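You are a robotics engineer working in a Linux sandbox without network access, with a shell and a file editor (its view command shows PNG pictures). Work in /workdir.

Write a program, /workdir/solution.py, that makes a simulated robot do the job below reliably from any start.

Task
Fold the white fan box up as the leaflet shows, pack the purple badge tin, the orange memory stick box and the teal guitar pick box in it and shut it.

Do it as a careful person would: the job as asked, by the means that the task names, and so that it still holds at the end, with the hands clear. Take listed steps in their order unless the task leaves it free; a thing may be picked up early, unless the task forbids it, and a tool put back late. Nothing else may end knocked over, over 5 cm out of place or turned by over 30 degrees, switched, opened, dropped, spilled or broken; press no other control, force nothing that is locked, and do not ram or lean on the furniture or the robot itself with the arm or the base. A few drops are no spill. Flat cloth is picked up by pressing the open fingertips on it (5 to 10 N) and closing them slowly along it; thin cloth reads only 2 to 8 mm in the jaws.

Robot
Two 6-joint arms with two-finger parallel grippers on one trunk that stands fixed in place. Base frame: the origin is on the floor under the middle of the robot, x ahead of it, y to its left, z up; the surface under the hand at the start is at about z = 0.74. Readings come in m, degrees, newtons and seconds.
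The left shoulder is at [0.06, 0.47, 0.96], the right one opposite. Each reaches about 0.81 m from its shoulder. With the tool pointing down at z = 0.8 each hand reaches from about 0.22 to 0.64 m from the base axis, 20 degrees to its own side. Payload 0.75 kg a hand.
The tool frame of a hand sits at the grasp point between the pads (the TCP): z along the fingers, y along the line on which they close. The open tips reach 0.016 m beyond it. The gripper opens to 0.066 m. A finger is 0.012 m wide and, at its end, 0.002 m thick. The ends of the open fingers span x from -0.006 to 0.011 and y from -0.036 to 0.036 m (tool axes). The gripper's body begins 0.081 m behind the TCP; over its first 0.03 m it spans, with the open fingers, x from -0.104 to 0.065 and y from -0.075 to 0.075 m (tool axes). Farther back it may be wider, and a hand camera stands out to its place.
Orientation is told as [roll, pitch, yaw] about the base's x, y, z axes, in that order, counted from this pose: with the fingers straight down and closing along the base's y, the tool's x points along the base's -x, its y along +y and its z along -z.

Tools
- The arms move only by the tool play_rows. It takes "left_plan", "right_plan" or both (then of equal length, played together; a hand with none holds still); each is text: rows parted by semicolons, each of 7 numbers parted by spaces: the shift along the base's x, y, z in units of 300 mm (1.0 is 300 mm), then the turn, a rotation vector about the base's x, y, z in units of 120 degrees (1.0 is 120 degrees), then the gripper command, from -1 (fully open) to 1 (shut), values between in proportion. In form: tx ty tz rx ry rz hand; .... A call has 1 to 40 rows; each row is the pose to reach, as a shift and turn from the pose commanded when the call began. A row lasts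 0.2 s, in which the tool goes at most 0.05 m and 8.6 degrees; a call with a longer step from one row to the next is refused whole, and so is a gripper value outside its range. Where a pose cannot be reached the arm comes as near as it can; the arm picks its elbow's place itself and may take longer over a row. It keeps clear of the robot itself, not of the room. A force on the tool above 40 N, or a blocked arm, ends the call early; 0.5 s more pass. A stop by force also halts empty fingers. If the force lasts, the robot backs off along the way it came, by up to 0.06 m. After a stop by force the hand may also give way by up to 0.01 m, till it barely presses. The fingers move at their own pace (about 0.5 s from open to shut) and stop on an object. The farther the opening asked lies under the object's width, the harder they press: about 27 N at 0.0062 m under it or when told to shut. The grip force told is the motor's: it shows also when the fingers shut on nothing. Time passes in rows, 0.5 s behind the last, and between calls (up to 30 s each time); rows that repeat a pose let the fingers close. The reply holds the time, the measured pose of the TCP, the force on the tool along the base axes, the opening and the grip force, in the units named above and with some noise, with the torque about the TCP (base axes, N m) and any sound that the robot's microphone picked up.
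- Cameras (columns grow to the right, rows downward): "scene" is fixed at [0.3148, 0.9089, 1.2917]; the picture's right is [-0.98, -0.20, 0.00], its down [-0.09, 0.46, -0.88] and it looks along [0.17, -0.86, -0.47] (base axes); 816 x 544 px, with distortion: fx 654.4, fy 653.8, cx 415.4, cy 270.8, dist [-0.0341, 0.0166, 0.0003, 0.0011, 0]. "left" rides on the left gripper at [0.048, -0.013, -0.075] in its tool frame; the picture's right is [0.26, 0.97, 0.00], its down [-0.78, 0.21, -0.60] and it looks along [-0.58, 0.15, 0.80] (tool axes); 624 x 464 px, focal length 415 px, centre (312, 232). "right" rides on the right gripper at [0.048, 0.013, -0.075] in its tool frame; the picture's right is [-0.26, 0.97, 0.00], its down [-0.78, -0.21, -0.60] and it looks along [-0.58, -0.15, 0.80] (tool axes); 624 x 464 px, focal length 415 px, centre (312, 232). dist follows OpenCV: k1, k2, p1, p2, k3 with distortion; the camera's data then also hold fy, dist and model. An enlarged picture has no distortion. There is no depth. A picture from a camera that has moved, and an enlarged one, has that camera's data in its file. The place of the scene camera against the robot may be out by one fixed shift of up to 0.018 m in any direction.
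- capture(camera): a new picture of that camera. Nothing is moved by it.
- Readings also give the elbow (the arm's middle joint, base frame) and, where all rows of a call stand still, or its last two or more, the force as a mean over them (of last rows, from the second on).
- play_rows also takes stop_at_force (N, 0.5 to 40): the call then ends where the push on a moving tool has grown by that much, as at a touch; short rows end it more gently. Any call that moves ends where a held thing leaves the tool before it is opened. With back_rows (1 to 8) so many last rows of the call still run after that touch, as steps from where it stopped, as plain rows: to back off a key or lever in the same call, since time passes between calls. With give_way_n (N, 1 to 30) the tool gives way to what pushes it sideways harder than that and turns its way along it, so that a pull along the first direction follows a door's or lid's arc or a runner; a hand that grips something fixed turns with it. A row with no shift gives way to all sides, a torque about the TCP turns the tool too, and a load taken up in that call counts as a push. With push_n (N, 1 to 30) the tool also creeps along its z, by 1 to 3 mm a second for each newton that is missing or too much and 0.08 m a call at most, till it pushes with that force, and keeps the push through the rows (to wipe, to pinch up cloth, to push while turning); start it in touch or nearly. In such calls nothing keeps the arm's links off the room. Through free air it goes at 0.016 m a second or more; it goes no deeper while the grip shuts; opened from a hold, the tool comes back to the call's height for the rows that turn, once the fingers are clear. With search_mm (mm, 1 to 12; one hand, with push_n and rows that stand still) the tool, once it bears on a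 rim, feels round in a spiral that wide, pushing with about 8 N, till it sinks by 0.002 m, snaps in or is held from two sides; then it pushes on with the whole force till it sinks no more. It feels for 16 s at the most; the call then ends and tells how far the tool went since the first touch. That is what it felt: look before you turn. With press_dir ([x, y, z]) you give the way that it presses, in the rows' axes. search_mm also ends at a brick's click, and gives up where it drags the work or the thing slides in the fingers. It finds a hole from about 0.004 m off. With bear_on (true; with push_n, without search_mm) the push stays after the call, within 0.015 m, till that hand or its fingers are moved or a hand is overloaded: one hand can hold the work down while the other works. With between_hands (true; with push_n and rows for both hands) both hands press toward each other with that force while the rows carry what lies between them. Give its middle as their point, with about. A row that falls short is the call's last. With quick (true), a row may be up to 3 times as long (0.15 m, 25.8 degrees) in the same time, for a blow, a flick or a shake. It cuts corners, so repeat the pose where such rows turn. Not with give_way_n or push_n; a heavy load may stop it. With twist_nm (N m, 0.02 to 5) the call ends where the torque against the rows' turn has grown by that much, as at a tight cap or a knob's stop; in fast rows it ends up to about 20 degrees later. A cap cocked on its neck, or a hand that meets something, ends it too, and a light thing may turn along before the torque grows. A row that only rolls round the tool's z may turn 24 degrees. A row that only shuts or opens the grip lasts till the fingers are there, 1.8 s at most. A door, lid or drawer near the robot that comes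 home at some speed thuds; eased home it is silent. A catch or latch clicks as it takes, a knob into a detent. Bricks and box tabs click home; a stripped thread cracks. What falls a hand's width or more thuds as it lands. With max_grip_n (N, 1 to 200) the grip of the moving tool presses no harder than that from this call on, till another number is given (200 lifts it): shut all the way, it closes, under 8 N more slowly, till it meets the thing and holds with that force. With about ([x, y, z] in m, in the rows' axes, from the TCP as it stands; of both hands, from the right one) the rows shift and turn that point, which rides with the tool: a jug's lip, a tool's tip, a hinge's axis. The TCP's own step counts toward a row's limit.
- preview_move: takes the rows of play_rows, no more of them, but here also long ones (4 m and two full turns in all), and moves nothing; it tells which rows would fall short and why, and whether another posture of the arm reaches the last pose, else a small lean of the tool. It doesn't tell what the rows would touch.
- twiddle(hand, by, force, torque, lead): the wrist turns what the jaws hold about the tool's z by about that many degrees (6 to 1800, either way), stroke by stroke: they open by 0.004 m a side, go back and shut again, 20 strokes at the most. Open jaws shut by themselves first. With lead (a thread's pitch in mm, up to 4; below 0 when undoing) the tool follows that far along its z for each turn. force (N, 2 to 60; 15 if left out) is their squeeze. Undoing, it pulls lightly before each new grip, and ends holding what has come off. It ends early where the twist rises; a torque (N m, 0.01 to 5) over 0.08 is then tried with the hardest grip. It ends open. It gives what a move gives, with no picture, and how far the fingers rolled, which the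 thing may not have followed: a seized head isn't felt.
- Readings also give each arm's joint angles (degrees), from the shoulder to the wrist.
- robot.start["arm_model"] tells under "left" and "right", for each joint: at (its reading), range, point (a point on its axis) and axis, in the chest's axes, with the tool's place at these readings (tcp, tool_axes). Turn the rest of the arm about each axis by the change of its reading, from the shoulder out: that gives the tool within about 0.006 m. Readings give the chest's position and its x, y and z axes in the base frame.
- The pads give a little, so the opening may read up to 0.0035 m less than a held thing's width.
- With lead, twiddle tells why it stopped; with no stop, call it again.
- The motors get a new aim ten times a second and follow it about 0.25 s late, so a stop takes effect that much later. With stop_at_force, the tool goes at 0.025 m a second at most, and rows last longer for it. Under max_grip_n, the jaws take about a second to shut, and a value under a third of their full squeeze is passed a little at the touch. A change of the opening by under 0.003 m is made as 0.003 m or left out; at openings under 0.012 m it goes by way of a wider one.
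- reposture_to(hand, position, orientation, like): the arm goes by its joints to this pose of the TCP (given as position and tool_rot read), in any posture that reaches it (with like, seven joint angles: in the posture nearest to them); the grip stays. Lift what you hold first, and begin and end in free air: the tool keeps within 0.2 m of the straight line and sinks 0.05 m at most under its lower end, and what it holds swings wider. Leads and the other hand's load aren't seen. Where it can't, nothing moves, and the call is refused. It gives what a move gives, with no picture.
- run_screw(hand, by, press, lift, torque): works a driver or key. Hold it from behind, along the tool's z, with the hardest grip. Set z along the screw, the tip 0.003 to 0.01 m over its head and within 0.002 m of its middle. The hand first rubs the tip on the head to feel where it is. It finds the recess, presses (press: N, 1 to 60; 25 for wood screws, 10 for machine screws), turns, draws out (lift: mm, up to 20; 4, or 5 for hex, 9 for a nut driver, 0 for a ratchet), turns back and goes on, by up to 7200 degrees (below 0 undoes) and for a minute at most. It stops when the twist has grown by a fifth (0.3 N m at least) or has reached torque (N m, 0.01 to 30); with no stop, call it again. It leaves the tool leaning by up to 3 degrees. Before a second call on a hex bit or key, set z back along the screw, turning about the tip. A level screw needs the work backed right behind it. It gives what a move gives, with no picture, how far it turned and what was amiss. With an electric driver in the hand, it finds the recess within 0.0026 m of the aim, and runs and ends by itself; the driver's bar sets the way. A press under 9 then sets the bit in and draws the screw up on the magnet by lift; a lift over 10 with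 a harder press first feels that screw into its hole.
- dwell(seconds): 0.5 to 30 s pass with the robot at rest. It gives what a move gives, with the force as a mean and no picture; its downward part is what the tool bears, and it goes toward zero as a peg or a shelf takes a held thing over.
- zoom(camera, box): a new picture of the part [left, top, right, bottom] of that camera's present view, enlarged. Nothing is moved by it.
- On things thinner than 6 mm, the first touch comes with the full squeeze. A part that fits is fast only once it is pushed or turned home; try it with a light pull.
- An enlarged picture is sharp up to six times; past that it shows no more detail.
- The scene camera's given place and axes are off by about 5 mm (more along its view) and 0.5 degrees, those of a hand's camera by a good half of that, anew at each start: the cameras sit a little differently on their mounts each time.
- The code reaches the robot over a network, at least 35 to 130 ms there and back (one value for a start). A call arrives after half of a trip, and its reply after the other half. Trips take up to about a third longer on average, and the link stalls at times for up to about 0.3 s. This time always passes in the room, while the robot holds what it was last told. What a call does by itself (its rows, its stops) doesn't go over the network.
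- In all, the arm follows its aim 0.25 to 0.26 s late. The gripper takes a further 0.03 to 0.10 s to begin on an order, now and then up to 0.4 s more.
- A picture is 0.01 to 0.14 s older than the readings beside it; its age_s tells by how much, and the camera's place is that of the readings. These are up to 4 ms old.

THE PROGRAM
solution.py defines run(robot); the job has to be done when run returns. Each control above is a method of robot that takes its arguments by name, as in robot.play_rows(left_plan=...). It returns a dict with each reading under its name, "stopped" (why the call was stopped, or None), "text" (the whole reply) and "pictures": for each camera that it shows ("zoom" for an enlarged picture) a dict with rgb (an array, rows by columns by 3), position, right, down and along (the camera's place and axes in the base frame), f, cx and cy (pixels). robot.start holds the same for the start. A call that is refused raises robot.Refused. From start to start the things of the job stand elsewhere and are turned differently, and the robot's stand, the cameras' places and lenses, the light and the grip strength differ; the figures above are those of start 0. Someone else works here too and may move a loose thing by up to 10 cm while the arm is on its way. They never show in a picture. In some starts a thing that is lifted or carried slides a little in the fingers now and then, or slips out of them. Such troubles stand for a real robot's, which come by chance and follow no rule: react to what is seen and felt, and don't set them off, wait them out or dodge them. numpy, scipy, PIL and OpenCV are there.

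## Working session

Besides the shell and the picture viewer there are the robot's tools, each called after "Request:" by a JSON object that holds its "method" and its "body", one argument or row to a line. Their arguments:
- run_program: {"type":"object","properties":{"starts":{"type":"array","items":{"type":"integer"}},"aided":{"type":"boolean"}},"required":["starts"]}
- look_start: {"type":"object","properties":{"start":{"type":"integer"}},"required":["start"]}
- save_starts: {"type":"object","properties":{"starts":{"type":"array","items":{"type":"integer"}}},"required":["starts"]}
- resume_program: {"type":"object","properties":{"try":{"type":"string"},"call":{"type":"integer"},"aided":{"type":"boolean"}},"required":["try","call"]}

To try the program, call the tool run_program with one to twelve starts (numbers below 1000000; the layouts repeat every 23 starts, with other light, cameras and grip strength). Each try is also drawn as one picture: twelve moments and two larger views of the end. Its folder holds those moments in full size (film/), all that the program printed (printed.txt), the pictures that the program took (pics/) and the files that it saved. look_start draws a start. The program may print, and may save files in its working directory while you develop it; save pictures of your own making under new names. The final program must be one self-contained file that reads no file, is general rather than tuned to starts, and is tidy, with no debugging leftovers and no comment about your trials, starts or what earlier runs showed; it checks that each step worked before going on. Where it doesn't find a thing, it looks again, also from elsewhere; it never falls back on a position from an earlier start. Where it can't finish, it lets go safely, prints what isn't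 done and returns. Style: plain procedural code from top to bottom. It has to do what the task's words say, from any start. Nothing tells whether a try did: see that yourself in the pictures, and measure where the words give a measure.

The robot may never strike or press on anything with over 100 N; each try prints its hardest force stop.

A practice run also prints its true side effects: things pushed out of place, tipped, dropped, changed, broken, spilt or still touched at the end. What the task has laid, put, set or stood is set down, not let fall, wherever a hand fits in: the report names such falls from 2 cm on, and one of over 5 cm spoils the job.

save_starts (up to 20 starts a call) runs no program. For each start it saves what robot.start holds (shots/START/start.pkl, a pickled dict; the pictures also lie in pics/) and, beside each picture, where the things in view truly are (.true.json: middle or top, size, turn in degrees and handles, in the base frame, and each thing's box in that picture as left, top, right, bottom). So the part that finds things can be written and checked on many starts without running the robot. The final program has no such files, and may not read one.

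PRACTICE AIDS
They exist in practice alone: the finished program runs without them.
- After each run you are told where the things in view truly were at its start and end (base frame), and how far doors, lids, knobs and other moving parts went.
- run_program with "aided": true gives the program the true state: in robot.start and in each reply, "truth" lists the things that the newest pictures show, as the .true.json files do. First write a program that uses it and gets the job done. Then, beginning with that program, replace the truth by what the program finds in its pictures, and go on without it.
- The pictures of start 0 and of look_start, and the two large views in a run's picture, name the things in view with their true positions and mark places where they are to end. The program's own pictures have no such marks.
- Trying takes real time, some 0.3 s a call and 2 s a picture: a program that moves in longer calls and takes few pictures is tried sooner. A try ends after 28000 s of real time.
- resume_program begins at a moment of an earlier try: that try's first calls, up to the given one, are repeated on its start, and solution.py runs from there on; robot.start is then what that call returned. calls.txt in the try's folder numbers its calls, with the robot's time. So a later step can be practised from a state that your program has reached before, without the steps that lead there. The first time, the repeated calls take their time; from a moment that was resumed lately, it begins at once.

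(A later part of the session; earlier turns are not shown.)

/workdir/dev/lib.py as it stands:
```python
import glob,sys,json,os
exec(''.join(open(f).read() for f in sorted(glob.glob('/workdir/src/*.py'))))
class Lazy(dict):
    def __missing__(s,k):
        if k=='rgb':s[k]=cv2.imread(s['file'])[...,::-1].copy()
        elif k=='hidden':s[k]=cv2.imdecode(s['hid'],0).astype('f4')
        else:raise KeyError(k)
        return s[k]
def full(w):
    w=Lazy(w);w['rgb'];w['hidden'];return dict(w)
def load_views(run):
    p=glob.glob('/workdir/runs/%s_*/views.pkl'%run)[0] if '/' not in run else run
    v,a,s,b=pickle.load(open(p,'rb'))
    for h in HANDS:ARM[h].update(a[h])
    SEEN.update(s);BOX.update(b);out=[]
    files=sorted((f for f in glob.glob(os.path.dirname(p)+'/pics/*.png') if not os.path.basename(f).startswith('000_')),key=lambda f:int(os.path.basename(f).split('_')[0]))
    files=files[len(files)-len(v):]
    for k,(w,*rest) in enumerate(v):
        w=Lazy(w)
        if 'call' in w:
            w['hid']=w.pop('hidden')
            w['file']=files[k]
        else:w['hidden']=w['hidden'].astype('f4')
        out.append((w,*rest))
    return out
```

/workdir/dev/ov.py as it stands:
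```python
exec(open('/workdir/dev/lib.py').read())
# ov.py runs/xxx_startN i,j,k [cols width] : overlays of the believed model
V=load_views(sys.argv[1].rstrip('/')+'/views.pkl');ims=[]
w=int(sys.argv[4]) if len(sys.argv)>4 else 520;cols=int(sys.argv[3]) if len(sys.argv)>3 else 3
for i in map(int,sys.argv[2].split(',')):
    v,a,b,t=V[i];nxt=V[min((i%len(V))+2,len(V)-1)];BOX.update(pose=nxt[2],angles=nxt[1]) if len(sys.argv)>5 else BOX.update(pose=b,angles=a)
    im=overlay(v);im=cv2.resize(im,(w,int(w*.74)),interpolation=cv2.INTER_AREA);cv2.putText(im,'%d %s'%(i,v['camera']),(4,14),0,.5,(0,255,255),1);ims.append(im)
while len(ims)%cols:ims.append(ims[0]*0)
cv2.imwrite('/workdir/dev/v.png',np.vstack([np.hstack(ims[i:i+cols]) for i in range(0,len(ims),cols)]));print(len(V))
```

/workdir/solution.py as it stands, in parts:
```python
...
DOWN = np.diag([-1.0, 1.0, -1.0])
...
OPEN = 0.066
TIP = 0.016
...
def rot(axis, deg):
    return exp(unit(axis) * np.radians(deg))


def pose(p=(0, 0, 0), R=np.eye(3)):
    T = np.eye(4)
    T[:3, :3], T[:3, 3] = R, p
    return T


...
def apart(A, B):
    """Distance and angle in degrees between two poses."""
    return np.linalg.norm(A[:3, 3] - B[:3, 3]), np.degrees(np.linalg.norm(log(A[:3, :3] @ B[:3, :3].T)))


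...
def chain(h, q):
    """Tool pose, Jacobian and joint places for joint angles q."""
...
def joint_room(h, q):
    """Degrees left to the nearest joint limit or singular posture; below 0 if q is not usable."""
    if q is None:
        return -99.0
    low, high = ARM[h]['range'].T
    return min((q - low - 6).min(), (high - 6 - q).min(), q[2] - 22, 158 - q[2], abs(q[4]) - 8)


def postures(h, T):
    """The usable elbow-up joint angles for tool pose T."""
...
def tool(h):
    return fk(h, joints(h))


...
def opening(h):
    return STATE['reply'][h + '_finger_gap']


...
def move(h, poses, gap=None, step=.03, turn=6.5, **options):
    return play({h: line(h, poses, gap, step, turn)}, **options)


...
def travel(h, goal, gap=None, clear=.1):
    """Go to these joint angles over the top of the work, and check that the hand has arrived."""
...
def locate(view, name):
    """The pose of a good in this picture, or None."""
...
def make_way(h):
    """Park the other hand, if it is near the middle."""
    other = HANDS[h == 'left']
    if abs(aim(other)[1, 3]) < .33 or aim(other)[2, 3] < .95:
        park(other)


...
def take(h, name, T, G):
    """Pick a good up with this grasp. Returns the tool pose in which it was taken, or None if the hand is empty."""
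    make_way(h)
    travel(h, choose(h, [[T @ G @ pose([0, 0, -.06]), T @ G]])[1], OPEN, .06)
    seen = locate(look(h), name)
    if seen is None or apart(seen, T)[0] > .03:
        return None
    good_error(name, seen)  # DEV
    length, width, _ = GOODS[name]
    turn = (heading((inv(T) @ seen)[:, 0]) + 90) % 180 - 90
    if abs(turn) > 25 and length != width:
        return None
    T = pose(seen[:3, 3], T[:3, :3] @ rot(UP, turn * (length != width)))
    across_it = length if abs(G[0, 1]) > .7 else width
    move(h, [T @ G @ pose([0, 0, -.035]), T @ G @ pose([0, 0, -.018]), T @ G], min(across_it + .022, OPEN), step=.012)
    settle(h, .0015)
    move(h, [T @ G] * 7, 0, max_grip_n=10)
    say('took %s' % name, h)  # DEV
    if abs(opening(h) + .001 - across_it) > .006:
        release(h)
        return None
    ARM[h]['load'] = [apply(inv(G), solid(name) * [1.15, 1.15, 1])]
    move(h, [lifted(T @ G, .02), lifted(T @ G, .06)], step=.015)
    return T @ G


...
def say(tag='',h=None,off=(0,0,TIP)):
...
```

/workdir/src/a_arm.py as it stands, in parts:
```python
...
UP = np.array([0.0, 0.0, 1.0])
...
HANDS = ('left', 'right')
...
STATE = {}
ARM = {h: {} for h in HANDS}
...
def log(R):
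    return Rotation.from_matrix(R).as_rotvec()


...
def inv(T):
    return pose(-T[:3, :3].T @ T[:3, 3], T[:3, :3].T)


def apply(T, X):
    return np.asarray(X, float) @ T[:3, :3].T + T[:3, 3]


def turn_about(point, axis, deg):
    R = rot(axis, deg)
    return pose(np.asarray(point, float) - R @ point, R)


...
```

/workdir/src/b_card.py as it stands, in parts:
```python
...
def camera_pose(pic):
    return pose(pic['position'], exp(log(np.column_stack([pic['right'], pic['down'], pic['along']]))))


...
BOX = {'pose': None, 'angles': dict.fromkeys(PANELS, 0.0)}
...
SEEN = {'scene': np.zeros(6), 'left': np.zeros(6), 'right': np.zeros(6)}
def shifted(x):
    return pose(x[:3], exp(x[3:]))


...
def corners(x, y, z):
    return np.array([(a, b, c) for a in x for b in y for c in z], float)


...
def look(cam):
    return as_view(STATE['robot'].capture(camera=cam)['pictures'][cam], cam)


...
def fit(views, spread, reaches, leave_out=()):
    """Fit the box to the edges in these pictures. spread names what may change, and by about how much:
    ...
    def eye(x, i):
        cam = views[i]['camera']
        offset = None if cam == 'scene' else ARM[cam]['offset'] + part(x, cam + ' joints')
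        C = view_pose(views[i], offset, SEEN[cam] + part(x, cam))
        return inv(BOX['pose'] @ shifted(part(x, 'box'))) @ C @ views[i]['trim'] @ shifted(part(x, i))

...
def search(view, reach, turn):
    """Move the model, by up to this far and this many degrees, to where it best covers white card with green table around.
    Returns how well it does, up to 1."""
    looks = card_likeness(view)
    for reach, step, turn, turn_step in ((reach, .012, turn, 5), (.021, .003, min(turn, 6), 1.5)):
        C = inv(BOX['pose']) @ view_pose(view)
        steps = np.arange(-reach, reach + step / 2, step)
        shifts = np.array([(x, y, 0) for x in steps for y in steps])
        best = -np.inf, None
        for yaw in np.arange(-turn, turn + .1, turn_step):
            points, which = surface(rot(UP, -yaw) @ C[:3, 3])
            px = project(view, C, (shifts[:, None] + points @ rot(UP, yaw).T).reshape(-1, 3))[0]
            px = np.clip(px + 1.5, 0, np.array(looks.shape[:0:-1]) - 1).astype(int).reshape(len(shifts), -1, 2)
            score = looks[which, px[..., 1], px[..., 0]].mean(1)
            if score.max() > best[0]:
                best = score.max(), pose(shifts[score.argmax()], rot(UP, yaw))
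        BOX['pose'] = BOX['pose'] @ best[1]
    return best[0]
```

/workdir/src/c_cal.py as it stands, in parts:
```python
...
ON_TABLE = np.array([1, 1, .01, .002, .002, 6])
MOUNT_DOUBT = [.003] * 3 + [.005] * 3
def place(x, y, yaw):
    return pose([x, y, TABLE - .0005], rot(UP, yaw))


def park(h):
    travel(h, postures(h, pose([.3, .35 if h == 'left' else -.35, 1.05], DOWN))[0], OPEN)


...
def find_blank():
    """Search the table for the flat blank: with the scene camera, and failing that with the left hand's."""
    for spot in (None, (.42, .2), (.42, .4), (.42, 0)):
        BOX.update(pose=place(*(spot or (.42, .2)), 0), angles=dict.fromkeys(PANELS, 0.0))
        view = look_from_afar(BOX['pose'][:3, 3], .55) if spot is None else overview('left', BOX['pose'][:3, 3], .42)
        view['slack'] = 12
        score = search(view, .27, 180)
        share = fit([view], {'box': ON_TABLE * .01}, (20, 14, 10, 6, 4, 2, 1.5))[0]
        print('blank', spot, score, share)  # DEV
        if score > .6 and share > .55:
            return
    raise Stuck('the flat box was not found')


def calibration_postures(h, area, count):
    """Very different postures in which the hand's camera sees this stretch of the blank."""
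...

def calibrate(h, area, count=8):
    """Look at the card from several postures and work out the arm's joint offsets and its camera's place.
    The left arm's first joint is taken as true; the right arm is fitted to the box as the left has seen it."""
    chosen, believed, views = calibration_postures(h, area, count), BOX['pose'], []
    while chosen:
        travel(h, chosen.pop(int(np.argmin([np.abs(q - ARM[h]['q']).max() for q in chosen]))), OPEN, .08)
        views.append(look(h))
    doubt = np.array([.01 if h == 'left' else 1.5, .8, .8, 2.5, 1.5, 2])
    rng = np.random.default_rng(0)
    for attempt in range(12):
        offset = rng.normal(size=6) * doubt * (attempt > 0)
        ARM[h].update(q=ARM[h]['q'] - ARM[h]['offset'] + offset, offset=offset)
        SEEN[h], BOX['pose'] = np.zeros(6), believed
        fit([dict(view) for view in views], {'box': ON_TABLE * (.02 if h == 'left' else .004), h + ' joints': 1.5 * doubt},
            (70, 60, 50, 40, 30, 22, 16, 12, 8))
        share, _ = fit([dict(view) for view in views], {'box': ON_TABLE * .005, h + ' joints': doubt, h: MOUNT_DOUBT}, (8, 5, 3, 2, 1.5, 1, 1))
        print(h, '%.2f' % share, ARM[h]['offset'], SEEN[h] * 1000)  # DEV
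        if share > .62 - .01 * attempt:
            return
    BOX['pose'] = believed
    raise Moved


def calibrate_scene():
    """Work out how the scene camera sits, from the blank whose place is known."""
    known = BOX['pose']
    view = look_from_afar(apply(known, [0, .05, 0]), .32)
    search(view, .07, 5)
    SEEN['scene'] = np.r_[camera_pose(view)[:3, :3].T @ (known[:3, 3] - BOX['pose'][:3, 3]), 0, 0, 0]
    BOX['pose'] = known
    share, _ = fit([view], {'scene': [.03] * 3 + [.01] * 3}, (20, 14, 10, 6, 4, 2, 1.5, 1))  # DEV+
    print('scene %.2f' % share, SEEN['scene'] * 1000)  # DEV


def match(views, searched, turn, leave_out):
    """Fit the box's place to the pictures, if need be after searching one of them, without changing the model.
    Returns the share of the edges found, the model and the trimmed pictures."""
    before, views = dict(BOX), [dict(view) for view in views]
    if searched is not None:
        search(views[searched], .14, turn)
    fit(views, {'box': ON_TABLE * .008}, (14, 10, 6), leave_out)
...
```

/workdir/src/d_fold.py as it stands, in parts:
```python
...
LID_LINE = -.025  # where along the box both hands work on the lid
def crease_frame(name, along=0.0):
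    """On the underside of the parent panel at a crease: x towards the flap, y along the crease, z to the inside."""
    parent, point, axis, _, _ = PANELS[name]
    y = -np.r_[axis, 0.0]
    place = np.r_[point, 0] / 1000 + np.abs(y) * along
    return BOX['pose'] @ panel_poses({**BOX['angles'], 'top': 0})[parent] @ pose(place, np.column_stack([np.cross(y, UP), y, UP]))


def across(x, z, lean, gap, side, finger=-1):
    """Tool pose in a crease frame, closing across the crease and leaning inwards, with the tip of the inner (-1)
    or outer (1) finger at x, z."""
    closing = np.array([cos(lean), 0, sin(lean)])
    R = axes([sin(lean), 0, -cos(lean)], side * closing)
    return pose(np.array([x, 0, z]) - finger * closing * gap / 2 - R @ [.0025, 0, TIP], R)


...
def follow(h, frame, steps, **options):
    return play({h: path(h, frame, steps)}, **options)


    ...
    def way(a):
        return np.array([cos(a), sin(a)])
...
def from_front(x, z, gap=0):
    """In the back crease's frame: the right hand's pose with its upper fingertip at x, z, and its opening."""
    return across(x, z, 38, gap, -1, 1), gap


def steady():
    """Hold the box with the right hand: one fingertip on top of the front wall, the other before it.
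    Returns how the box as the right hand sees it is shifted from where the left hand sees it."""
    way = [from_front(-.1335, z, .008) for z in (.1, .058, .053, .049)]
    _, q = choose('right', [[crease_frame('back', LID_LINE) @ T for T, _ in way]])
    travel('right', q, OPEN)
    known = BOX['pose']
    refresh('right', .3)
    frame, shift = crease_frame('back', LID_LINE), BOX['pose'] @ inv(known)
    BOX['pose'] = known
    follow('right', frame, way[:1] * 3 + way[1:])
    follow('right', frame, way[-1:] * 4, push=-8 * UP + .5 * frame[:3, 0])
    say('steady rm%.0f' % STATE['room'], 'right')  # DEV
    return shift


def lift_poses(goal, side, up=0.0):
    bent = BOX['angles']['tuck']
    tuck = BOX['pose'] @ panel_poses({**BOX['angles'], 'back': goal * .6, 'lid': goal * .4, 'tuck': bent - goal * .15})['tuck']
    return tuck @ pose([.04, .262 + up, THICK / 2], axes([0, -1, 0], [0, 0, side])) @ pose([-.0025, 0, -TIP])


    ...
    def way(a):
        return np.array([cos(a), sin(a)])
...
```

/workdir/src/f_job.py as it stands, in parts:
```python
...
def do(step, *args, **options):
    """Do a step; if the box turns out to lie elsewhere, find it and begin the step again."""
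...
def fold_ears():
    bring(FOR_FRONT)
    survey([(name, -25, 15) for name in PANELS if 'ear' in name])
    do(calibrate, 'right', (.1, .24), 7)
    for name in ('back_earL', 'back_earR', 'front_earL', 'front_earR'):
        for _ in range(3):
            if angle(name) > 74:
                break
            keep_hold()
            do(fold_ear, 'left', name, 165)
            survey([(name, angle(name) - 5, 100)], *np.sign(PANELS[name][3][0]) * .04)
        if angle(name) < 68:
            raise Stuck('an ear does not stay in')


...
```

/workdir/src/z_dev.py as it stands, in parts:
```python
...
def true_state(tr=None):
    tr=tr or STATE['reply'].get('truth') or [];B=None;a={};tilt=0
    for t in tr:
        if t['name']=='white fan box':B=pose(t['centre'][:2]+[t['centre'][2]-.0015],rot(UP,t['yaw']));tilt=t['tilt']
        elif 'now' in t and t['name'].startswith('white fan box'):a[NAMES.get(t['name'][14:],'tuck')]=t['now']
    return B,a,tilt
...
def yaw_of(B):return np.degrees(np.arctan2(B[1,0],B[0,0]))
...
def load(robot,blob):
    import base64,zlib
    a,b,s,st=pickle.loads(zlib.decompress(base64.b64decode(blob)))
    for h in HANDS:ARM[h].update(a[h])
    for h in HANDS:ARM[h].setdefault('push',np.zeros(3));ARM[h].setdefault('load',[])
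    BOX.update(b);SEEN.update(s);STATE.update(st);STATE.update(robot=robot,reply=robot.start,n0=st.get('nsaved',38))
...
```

View /workdir/dev/v.png

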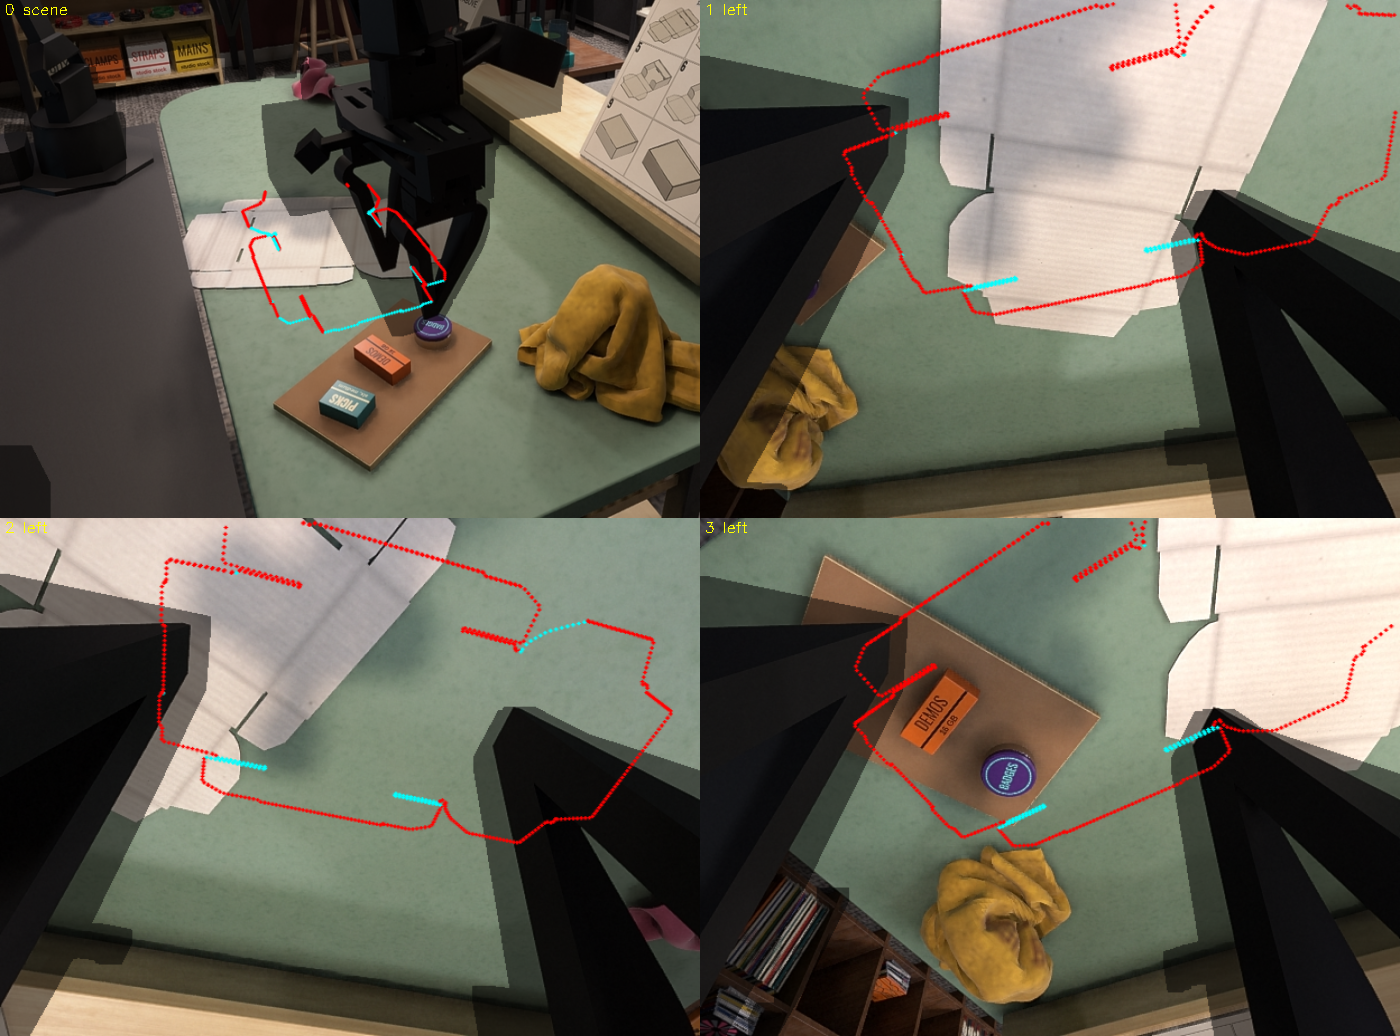

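```bash
cd /workdir; grep -H "steady rm" runs/09[01]*/log.txt runs/087*/log.txt | sed 's/.log.txt//;s/runs.//' | cut -c1-170; python3 - <<'EOF'
import json,glob
for i in range(20):
    f=glob.glob('/workdir/shots/%d/**/*scene.json'%i,recursive=True)
    j=json.load(open(f[0]));print(i,[round(x,2) for x in j['position']],end='; ')
EOF
python3 - <<'EOF'
exec(open('/workdir/dev/lib.py').read())
for r in ('091_start12','091_start13'):
    V=load_views('runs/%s/views.pkl'%r);print(r,[(i-len(V),v[0]['call'][0],v[0]['camera'][0]) for i,v in enumerate(V)][-24:])
EOF
```

```text
090_start7:r0.68/7 steady rm14 t1058 @[-4 -9] | tip [-33 -76 43] err [-1 -3 -4] F [-1 10 3] gap 13/3N
090_start8:r0.67/11 steady rm13 t1127 @[-2 -11] | tip [-36 -79 42] err [-1 -3 -5] F [1 7 2] gap 13/9N
090_start9:r0.68/6 steady rm13 t1260 @[-3 -4] | tip [-35 -72 42] err [-1 -2 -4] F [-1 2 2] gap 12/12N
091_start10:r0.52/5 steady rm14 t1120 @[8 5] | tip [-24 -73 38] err [-2 -8 -8] F [1 3 2] gap 8/0N
091_start12:r0.53/6 steady rm14 t1051 @[-2 14] | tip [-26 -70 36] err [-3 -7 -11] F [0 -1 -0] gap 10/0N
091_start12:r0.45/8 steady rm10 t1157 tk=-0 @[2 14] | tip [-22 -71 41] err [-4 -3 -6] F [1 3 1] gap 9/0N
091_start2:r0.74/1 steady rm13 t1127 @[2 1] | tip [-27 -71 41] err [-1 -3 -5] F [-0 2 2] gap 12/9N
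091_start3:r0.82/5 steady rm13 t1061 @[2 5] | tip [-25 -66 43] err [-1 -2 -4] F [-0 4 3] gap 11/9N
091_start5:r0.75/6 steady rm14 t1020 @[-3 -3] | tip [-31 -75 43] err [-0 -3 -4] F [0 7 4] gap 11/11N
091_start6:r0.74/5 steady rm14 t1087 @[-8 -9] | tip [-31 -74 42] err [-0 -2 -4] F [0 4 4] gap 11/9N
0 [0.31, 0.91, 1.29]; 1 [-0.1, 1.1, 1.42]; 2 [0.29, -0.87, 1.05]; 3 [0.22, -0.71, 1.09]; 4 [0.37, -0.84, 1.26]; 5 [0.17, 0.92, 1.09]; 6 [0.09, 0.93, 1.1]; 7 [0.47, -0.89, 1.16]; 8 [0.1, 0.91, 1.14]; 9 [0.41, -0.78, 1.3]; 10 [0.26, -0.73, 1.18]; 11 [0.16, -0.72, 1.29]; 12 [0.2, 1.13, 1.19]; 13 [0.08, 0.84, 1.05]; 14 [1.3, -1.26, 1.54]; 15 [-0.03, 0.86, 1.21]; 16 [0.08, 0.88, 1.3]; 17 [0.29, 0.96, 1.13]; 18 [0.22, 1.3, 1.35]; 19 [0.44, -0.96, 1.24]; 091_start12 [(-24, 634, 's'), (-23, 636, 'l'), (-22, 638, 'l'), (-21, 645, 'l'), (-20, 646, 's'), (-19, 648, 'r'), (-18, 652, 'l'), (-17, 659, 'l'), (-16, 660, 's'), (-15, 662, 'l'), (-14, 663, 's'), (-13, 680, 'l'), (-12, 681, 's'), (-11, 683, 'l'), (-10, 684, 's'), (-9, 686, 'l'), (-8, 687, 's'), (-7, 689, 'l'), (-6, 690, 's'), (-5, 692, 'r'), (-4, 707, 'l'), (-3, 708, 's'), (-2, 710, 'l'), (-1, 711, 's')]
091_start13 [(-24, 444, 'r'), (-23, 447, 'l'), (-22, 450, 'r'), (-21, 452, 'r'), (-20, 455, 'l'), (-19, 458, 'r'), (-18, 460, 'r'), (-17, 463, 'l'), (-16, 466, 'r'), (-15, 468, 'r'), (-14, 471, 'l'), (-13, 474, 'r'), (-12, 476, 'r'), (-11, 479, 'l'), (-10, 482, 'r'), (-9, 484, 'r'), (-8, 487, 'l'), (-7, 490, 'r'), (-6, 492, 'r'), (-5, 495, 'l'), (-4, 498, 'r'), (-3, 500, 'r'), (-2, 503, 'l'), (-1, 506, 'r')]grep: runs/087*/log.txt: No such file or directory
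```

```bash
cd /workdir; python3 dev/ov.py runs/091_start12 -19,-17,-16 3 560; cp dev/v.png dev/v1.png;  python3 dev/ov.py runs/091_start13 -1,-2,-3 3 560; python3 -c "
import cv2,numpy as np
cv2.imwrite('dev/v.png',np.vstack([cv2.imread('dev/v1.png'),cv2.imread('dev/v.png')]))"; grep -n "right \|^left " runs/091_start1[02]/log.txt runs/091_start[23]/log.txt | grep -v "rm\|ENDED" | cut -c1-200
```

```text
202
157
runs/091_start10/log.txt:2:left 0.89 [-0.    0.36 -0.57  0.64  3.39 -2.73] [-0.28 -0.13 -0.31 -1.46  1.92  1.48]
runs/091_start10/log.txt:50:right 0.78 [ 0.51  0.57 -1.12  0.52 -0.21 -3.39] [ 0.2  -1.76  4.2  -0.93  2.31  1.85]
runs/091_start10/log.txt:168:SILENT right [ -3.  -7. -21.]
runs/091_start12/log.txt:2:left 0.88 [-0.   -0.15 -0.07  5.07 -0.62 -1.  ] [ 1.36 -3.75  6.4   2.98  2.79  2.2 ]
runs/091_start12/log.txt:55:right 0.83 [-0.87  0.16 -0.33  1.33  0.28  2.01] [ 1.76  1.8  -3.    2.1   1.83  1.48]
runs/091_start12/log.txt:183:NOT THERE right 0
runs/091_start2/log.txt:2:left 0.84 [-0.   -0.14  0.14  1.34  0.3  -1.05] [-2.   -0.67 -6.06  2.58  0.42  0.38]
runs/091_start2/log.txt:59:right 0.81 [ 0.47  0.26  0.21 -2.67  1.51 -1.39] [-2.06  1.02  1.79 -1.57  1.56  1.28]
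runs/091_start3/log.txt:2:left 0.80 [-0.    0.04 -0.22  3.24  1.01  3.97] [1.51 1.33 0.04 0.41 4.77 3.58]
runs/091_start3/log.txt:39:right 0.85 [-0.35  0.43 -0.23 -0.64  2.35 -1.25] [ 1.39  1.18 -1.29  1.41 -0.11 -0.15]
```

View /workdir/dev/v.png

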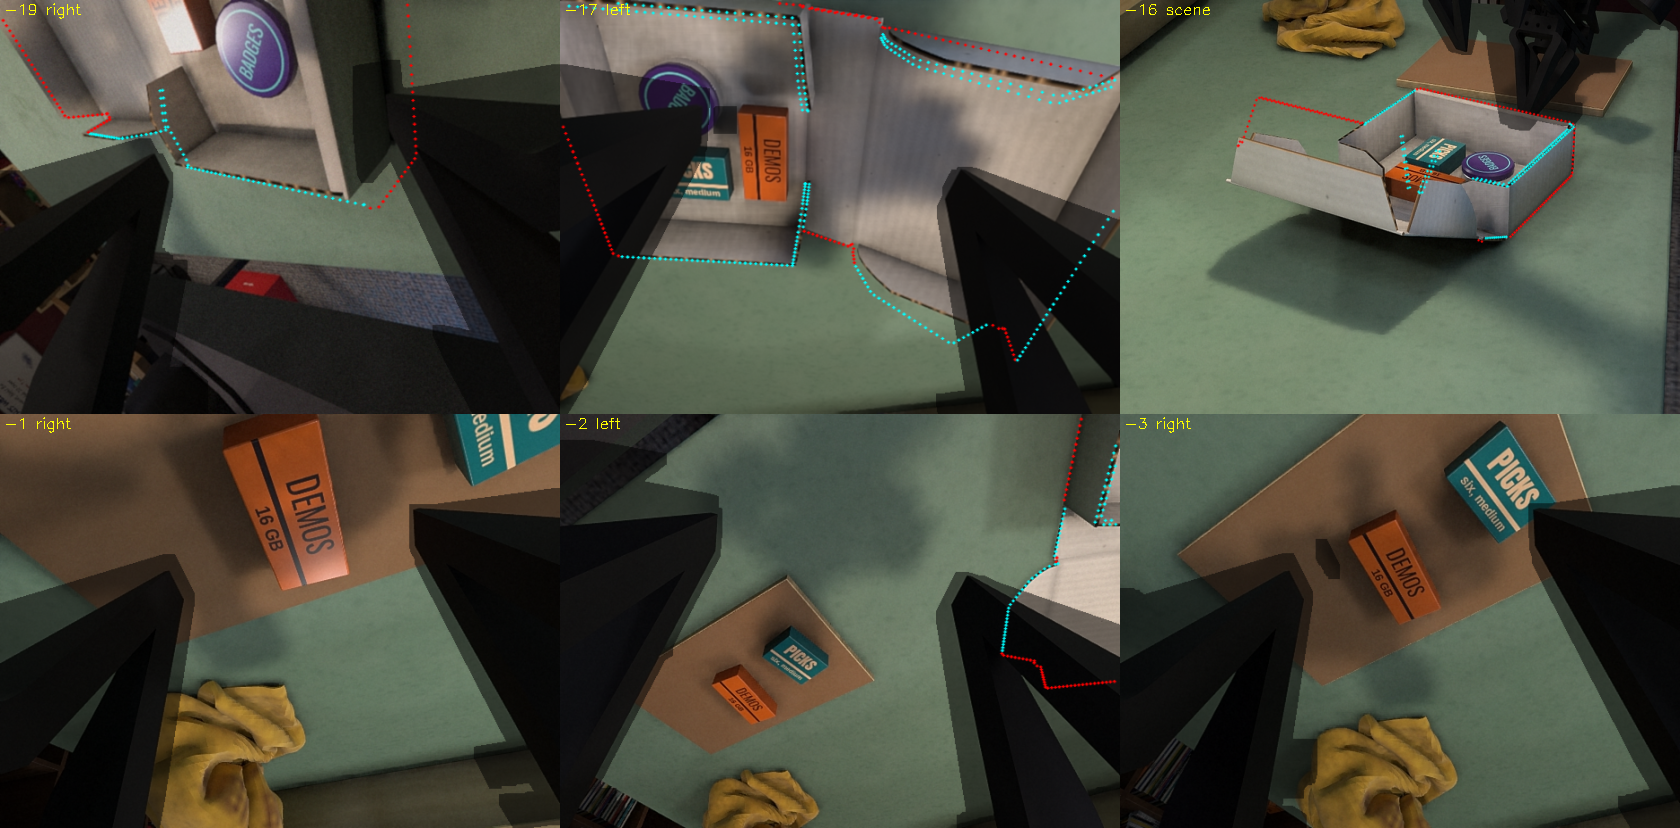

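```bash
cd /workdir; cat > dev/t3.py <<'EOF'
exec(open('/workdir/dev/lib.py').read())
for run in sorted(glob.glob('runs/091*')):
    V=load_views(run+'/views.pkl')
    idx=[i for i,v in enumerate(V) if v[0]['camera']=='right'][:7]
    if len(idx)<7:continue
    views=[dict(full(V[i][0]),trim=np.eye(4)) for i in idx];_,a,BL,t=V[idx[0]];STATE['reply']={'truth':t};B=true_state()[0]
    BOX.update(pose=BL,angles=a);h='right';old=ARM[h]['offset'].copy()
    doubt=np.array([.01,.8,.8,2.5,1.5,2]);SEEN[h]=np.zeros(6);ARM[h]['offset']=np.zeros(6)
    fit([dict(view) for view in views], {'box': ON_TABLE * .02, h + ' joints': 1.5 * doubt},(70, 60, 50, 40, 30, 22, 16, 12, 8))
    share,_=fit([dict(view) for view in views], {'box': ON_TABLE * .005, h + ' joints': doubt, h: MOUNT_DOUBT}, (8, 5, 3, 2, 1.5, 1, 1))
    BR=BOX['pose'];P=np.array([[0,.05,0],[0,.2,0],[.075,.125,0],[-.075,.125,0]])
    ax={k:apply(ARM[k]['chest'],ARM[k]['point'][0]) for k in HANDS}
    r=least_squares(lambda x:np.r_[1000*(apply(turn_about(ax['left'],UP,x[0])@BL,P)-apply(turn_about(ax['right'],UP,x[1])@BR,P))[:,:2].ravel()/4,x/1.5],[0,0])
    def pe(T):e=inv(B)@T;return '%.0f %.0f %.1f z%.1f'%(e[0,3]*1000,e[1,3]*1000,yaw_of(e),e[2,3]*1000)
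    print(run,'%.2f'%share,r.x,'res %.1f'%(4*np.abs(r.fun[:-2]).max()),'L',pe(BL),'->',pe(turn_about(ax['left'],UP,r.x[0])@BL),'| R',pe(BR),'->',pe(turn_about(ax['right'],UP,r.x[1])@BR),ARM[h]['offset'],old)
    print('    last pe',[l.split('|pe')[1][:14] for l in open(run+'/log.txt') if '|pe' in l][-6])
    _,a,BL,t=V[-8];STATE['reply']={'truth':t};B=true_state()[0];print('    late',pe(BL),'->',pe(turn_about(ax['left'],UP,r.x[0])@BL))
print(ARM['left']['axis'][0],ARM['right']['axis'][0],ax)
EOF
python3 dev/t3.py
```

```text
runs/091_start10 0.78 [1.39 0.57] res 0.9 L 8 4 -0.4 z-1.0 -> 7 -4 1.0 z-1.0 | R -3 -2 0.0 z-1.0 -> 6 -4 0.6 z-1.0 [ 0.    0.58 -1.14  0.52 -0.2  -3.41] [ 0.51  0.57 -1.12  0.52 -0.21 -3.39]
    last pe  -9 -6 -0.7 TR
    late -10 -2 -0.9 z-0.0 -> -6 7 0.5 z-0.0
runs/091_start12 0.83 [ 2.03 -0.84] res 2.0 L -2 14 -1.3 z-1.0 -> -3 2 0.7 z-1.0 | R 8 -2 0.6 z-1.0 -> -5 1 -0.2 z-1.0 [ 0.    0.24 -0.45  1.35  0.32  1.96] [-0.87  0.16 -0.33  1.33  0.28  2.01]
    last pe  1 -16 -1.5 TR
    late -2 -15 -0.8 z-0.0 -> 6 -1 1.3 z-0.0
runs/091_start13 0.79 [-0.83  0.02] res 1.6 L -3 -2 -0.4 z-1.0 -> -3 3 -1.2 z-1.0 | R -1 3 -0.4 z-1.0 -> -1 3 -0.3 z-1.0 [-0.    0.27  0.12 -0.89 -0.05 -3.18] [-0.05  0.29  0.09 -0.87 -0.04 -3.21]
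    last pe  -2 -2 -0.0

    late -3 2 0.0 z-1.0 -> 2 3 -0.8 z-1.0
runs/091_start2 0.81 [-0.13  0.55] res 1.0 L 2 5 -0.7 z-1.0 -> 2 5 -0.8 z-1.0 | R -6 8 -0.8 z-1.0 -> 3 6 -0.2 z-1.0 [-0.    0.24  0.23 -2.67  1.51 -1.38] [ 0.47  0.26  0.21 -2.67  1.51 -1.39]
    last pe  -3 -5 -0.9 TR
    late -5 -1 -1.3 z-1.0 -> -6 -2 -1.5 z-1.0
runs/091_start3 0.85 [ 0.69 -0.29] res 0.2 L 2 9 -0.7 z-1.0 -> 1 5 0.0 z-1.0 | R 6 4 0.3 z-1.0 -> 1 5 0.1 z-1.0 [ 0.    0.44 -0.26 -0.64  2.36 -1.26] [-0.35  0.43 -0.23 -0.64  2.35 -1.25]
    last pe  -5 -11 -0.6 T
    late -3 -10 -0.8 z-0.0 -> -1 -5 -0.1 z-0.0
runs/091_start5 0.83 [-1.1   1.45] res 2.0 L -1 0 0.6 z-1.0 -> -0 7 -0.5 z-1.0 | R -21 13 -1.0 z-1.0 -> 2 8 0.5 z-1.0 [ 0.    0.5  -0.52 -5.23  1.77  2.5 ] [ 1.38  0.51 -0.54 -5.22  1.77  2.48]
    last pe  2 -2 -0.2 TRU
    late 3 -1 -0.4 z-1.0 -> -0 -8 -1.5 z-1.0
runs/091_start6 0.69 [-0.83 -0.11] res 2.0 L -7 -5 -0.0 z-1.0 -> -6 0 -0.9 z-1.0 | R -2 1 0.4 z-1.0 -> -4 1 0.2 z-1.0 [-0.    0.62 -0.3  -0.57 -1.06  1.5 ] [-0.22  0.65 -0.35 -0.57 -1.05  1.49]
    last pe  7 7 0.3 TRUE 
    late 8 7 -0.4 z-1.0 -> 5 1 -1.3 z-1.0
[ 0.  0. -1.] [0. 0. 1.] {'left': array([0.06, 0.47, 0.91]), 'right': array([ 0.06, -0.47,  0.91])}
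```

```bash
cd /workdir; cp -r src dev/src_091; python3 - <<'EOF'
s=open('src/c_cal.py').read()
s=s.replace("""    travel(h, postures(h, pose([.3, .35 if h == 'left' else -.35, 1.05], DOWN))[0], OPEN)
""","""    travel(h, postures(h, pose([.3, .35, 1.05] if h == 'left' else [.33, -.35, 1.17], rot([0, 1, 0], -15) @ DOWN))[0], OPEN)
""")
s=s.replace("""        score = search(view, .27, 180)
        share = fit([view], {'box': ON_TABLE * .01}, (20, 14, 10, 6, 4, 2, 1.5))[0]
        print('blank', spot, score, share)  # DEV
        if score > .6 and share > .55:
""","""        search(view, .27, 180)
        share, expected = fit([view], {'box': ON_TABLE * .01}, (20, 14, 10, 6, 4, 2, 1.5))
        print('blank', spot, expected, share)  # DEV
        if share > .6 and expected > 120:
""")
i=s.index("def calibrate(h, area");j=s.index("def calibrate_scene")
s=s[:i]+'''def calibrate(h, area, count=8):
    """Look at the card from several postures and work out the arm's joint offsets and its camera's place.
    The first joint's offset does not show in this way."""
    chosen, believed, views = calibration_postures(h, area, count), BOX['pose'], []
    while chosen:
        travel(h, chosen.pop(int(np.argmin([np.abs(q - ARM[h]['q']).max() for q in chosen]))), OPEN, .08)
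        views.append(look(h))
    doubt = np.array([.01, .8, .8, 2.5, 1.5, 2])
    rng = np.random.default_rng(0)
    for attempt in range(12):
        offset = rng.normal(size=6) * doubt * (attempt > 0)
        ARM[h].update(q=ARM[h]['q'] - ARM[h]['offset'] + offset, offset=offset)
        SEEN[h], BOX['pose'] = np.zeros(6), believed
        fit([dict(view) for view in views], {'box': ON_TABLE * .02, h + ' joints': 1.5 * doubt}, (70, 60, 50, 40, 30, 22, 16, 12, 8))
        share, _ = fit([dict(view) for view in views], {'box': ON_TABLE * .005, h + ' joints': doubt, h: MOUNT_DOUBT}, (8, 5, 3, 2, 1.5, 1, 1))
        print(h, '%.2f' % share, ARM[h]['offset'], SEEN[h] * 1000)  # DEV
        if share > .62 - .01 * attempt:
            return
    BOX['pose'] = believed
    raise Moved


def calibrate_right():
    """Calibrate the right arm on the lid, then turn both arms about their first joints until they see it in the same place."""
    seen = {'left': BOX['pose']}
    calibrate('right', (.1, .24), 7)
    seen['right'], BOX['pose'] = BOX['pose'], seen['left']
    lid = corners((-.06, .06), (.07, .2), (0,))

    def turned(h, degrees):
        return turn_about(apply(ARM[h]['chest'], ARM[h]['point'][0]), UP, degrees)

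    def misfit(x):
        left, right = (apply(turned(h, a) @ seen[h], lid) for h, a in zip(HANDS, x))
        return np.r_[(left - right)[:, :2].ravel() / .004, x / 1.5]
    x = least_squares(misfit, [0, 0]).x
    print('waists', x, '%.1f' % np.abs(misfit(x)).max())  # DEV
    if np.abs(misfit(x)).max() > 2.7:
        raise Moved
    for h, a in zip(HANDS, x):
        change = np.r_[a * ARM[h]['axis'][0][2], np.zeros(5)]
        ARM[h].update(offset=ARM[h]['offset'] + change, q=ARM[h]['q'] + change)
    C = camera_pose(STATE['scene'])
    mount = inv(C) @ turned('left', x[0]) @ C @ shifted(SEEN['scene'])
    SEEN['scene'], BOX['pose'] = np.r_[mount[:3, 3], log(mount[:3, :3])], turned('left', x[0]) @ BOX['pose']


'''+s[j:]
open('src/c_cal.py','w').write(s)

s=open('src/b_card.py').read()
s=s.replace("""green table around.
    Returns how well it does, up to 1.\"\"\"""","""green table around.\"\"\"""").replace("""        BOX['pose'] = BOX['pose'] @ best[1]
    return best[0]
""","""        BOX['pose'] = BOX['pose'] @ best[1]
""")
open('src/b_card.py','w').write(s)

s=open('src/f_job.py').read()
s=s.replace("do(calibrate, 'right', (.1, .24), 7)","do(calibrate_right)")
s=s.replace("""    for _ in range(3):
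        shift = do(steady)
""","""    for _ in range(3):
        make_way('right')
        shift = do(steady)
""")
open('src/f_job.py','w').write(s)

s=open('src/d_fold.py').read()
old=s[s.index("    frame, shift = crease_frame('back', LID_LINE), BOX['pose'] @ inv(known)"):s.index("def lift_poses")]
new='''    shift, BOX['pose'] = BOX['pose'] @ inv(known), known
    follow('right', shift @ crease_frame('back', LID_LINE), way[:1] * 3)
    for _ in range(4):
        frame = shift @ crease_frame('back', LID_LINE)
        follow('right', frame, way[1:])
        follow('right', frame, way[-1:] * 4, push=-8 * UP + .5 * frame[:3, 0])
        height = apply(inv(frame) @ tool('right'), [0, -opening('right') / 2, TIP])[2]
        say('steady rm%.0f z%.1f sh%s' % (STATE['room'], height * 1000, (1000 * (inv(known) @ shift @ known)[:2, 3]).round()), 'right')  # DEV
        if .0425 < height < .051:
            return shift
        follow('right', frame, [way[2], from_front(-.1335, .066, .008)])
        shift = pose(frame[:3, 0] * (.005 if height < .046 else -.005)) @ shift
    raise Moved


'''
s=s.replace(old,new)
open('src/d_fold.py','w').write(s)

s=open('src/e_goods.py').read()
s=s.replace("""    seen = locate(look(h), name)
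    if seen is None or apart(seen, T)[0] > .03:
""","""    seen = locate(look(h), name)
    for aside in (.035, -.035):
        if seen is None:
            with suppress(Stuck):
                move(h, [T @ G @ pose([.02, aside, -.12])])
                seen = locate(look(h), name)
    if seen is None or apart(seen, T)[0] > .03:
""")
s=s.replace("move(h, [T @ G @ pose([0, 0, -.035]), T @ G @ pose([0, 0, -.018]), T @ G], min(across_it + .022, OPEN), step=.012)","move(h, [T @ G @ pose([0, 0, -back]) for back in (.05, .035, .018, 0)], min(across_it + .022, OPEN), step=.012)")
open('src/e_goods.py','w').write(s)
EOF
cat > dev/t4.py <<'EOF'
exec(open('/workdir/dev/lib.py').read())
V=load_views('runs/091_start12/views.pkl')
for h,p in (('left',[.3,.35,1.05]),('right',[.33,-.35,1.17])):
    for q in postures(h,pose(p,rot([0,1,0],-15)@DOWN)):print(h,q,joint_room(h,q),chain(h,q)[2][[2,4]].ravel())
T=across(-.1335,.049,38,.008,-1,1);print(apply(T,[0,-.004,TIP]),apply(T,[0,.004,TIP]))
print(ARM['left']['range'].T)
EOF
python3 dev/t4.py; python3 dev/build.py dev/m1.py; python3 dev/lint.py solution.py | grep undefined
```

```text
left [ 32.46 -25.64 118.19  -8.24  74.9   33.67] 39.8111988258201 [-0.    0.51  1.26  0.25  0.35  1.24]
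right [ 28.78 -17.62  88.35  -7.18  96.04  27.17] 23.95950037041132 [ 0.03 -0.49  1.26  0.28 -0.35  1.36]
[-0.13  0.    0.05] [-0.14  0.    0.04]
[[-175. -104.    2. -175. -105. -175.]
 [ 175.   70.  178.  175.  126.  175.]]
```

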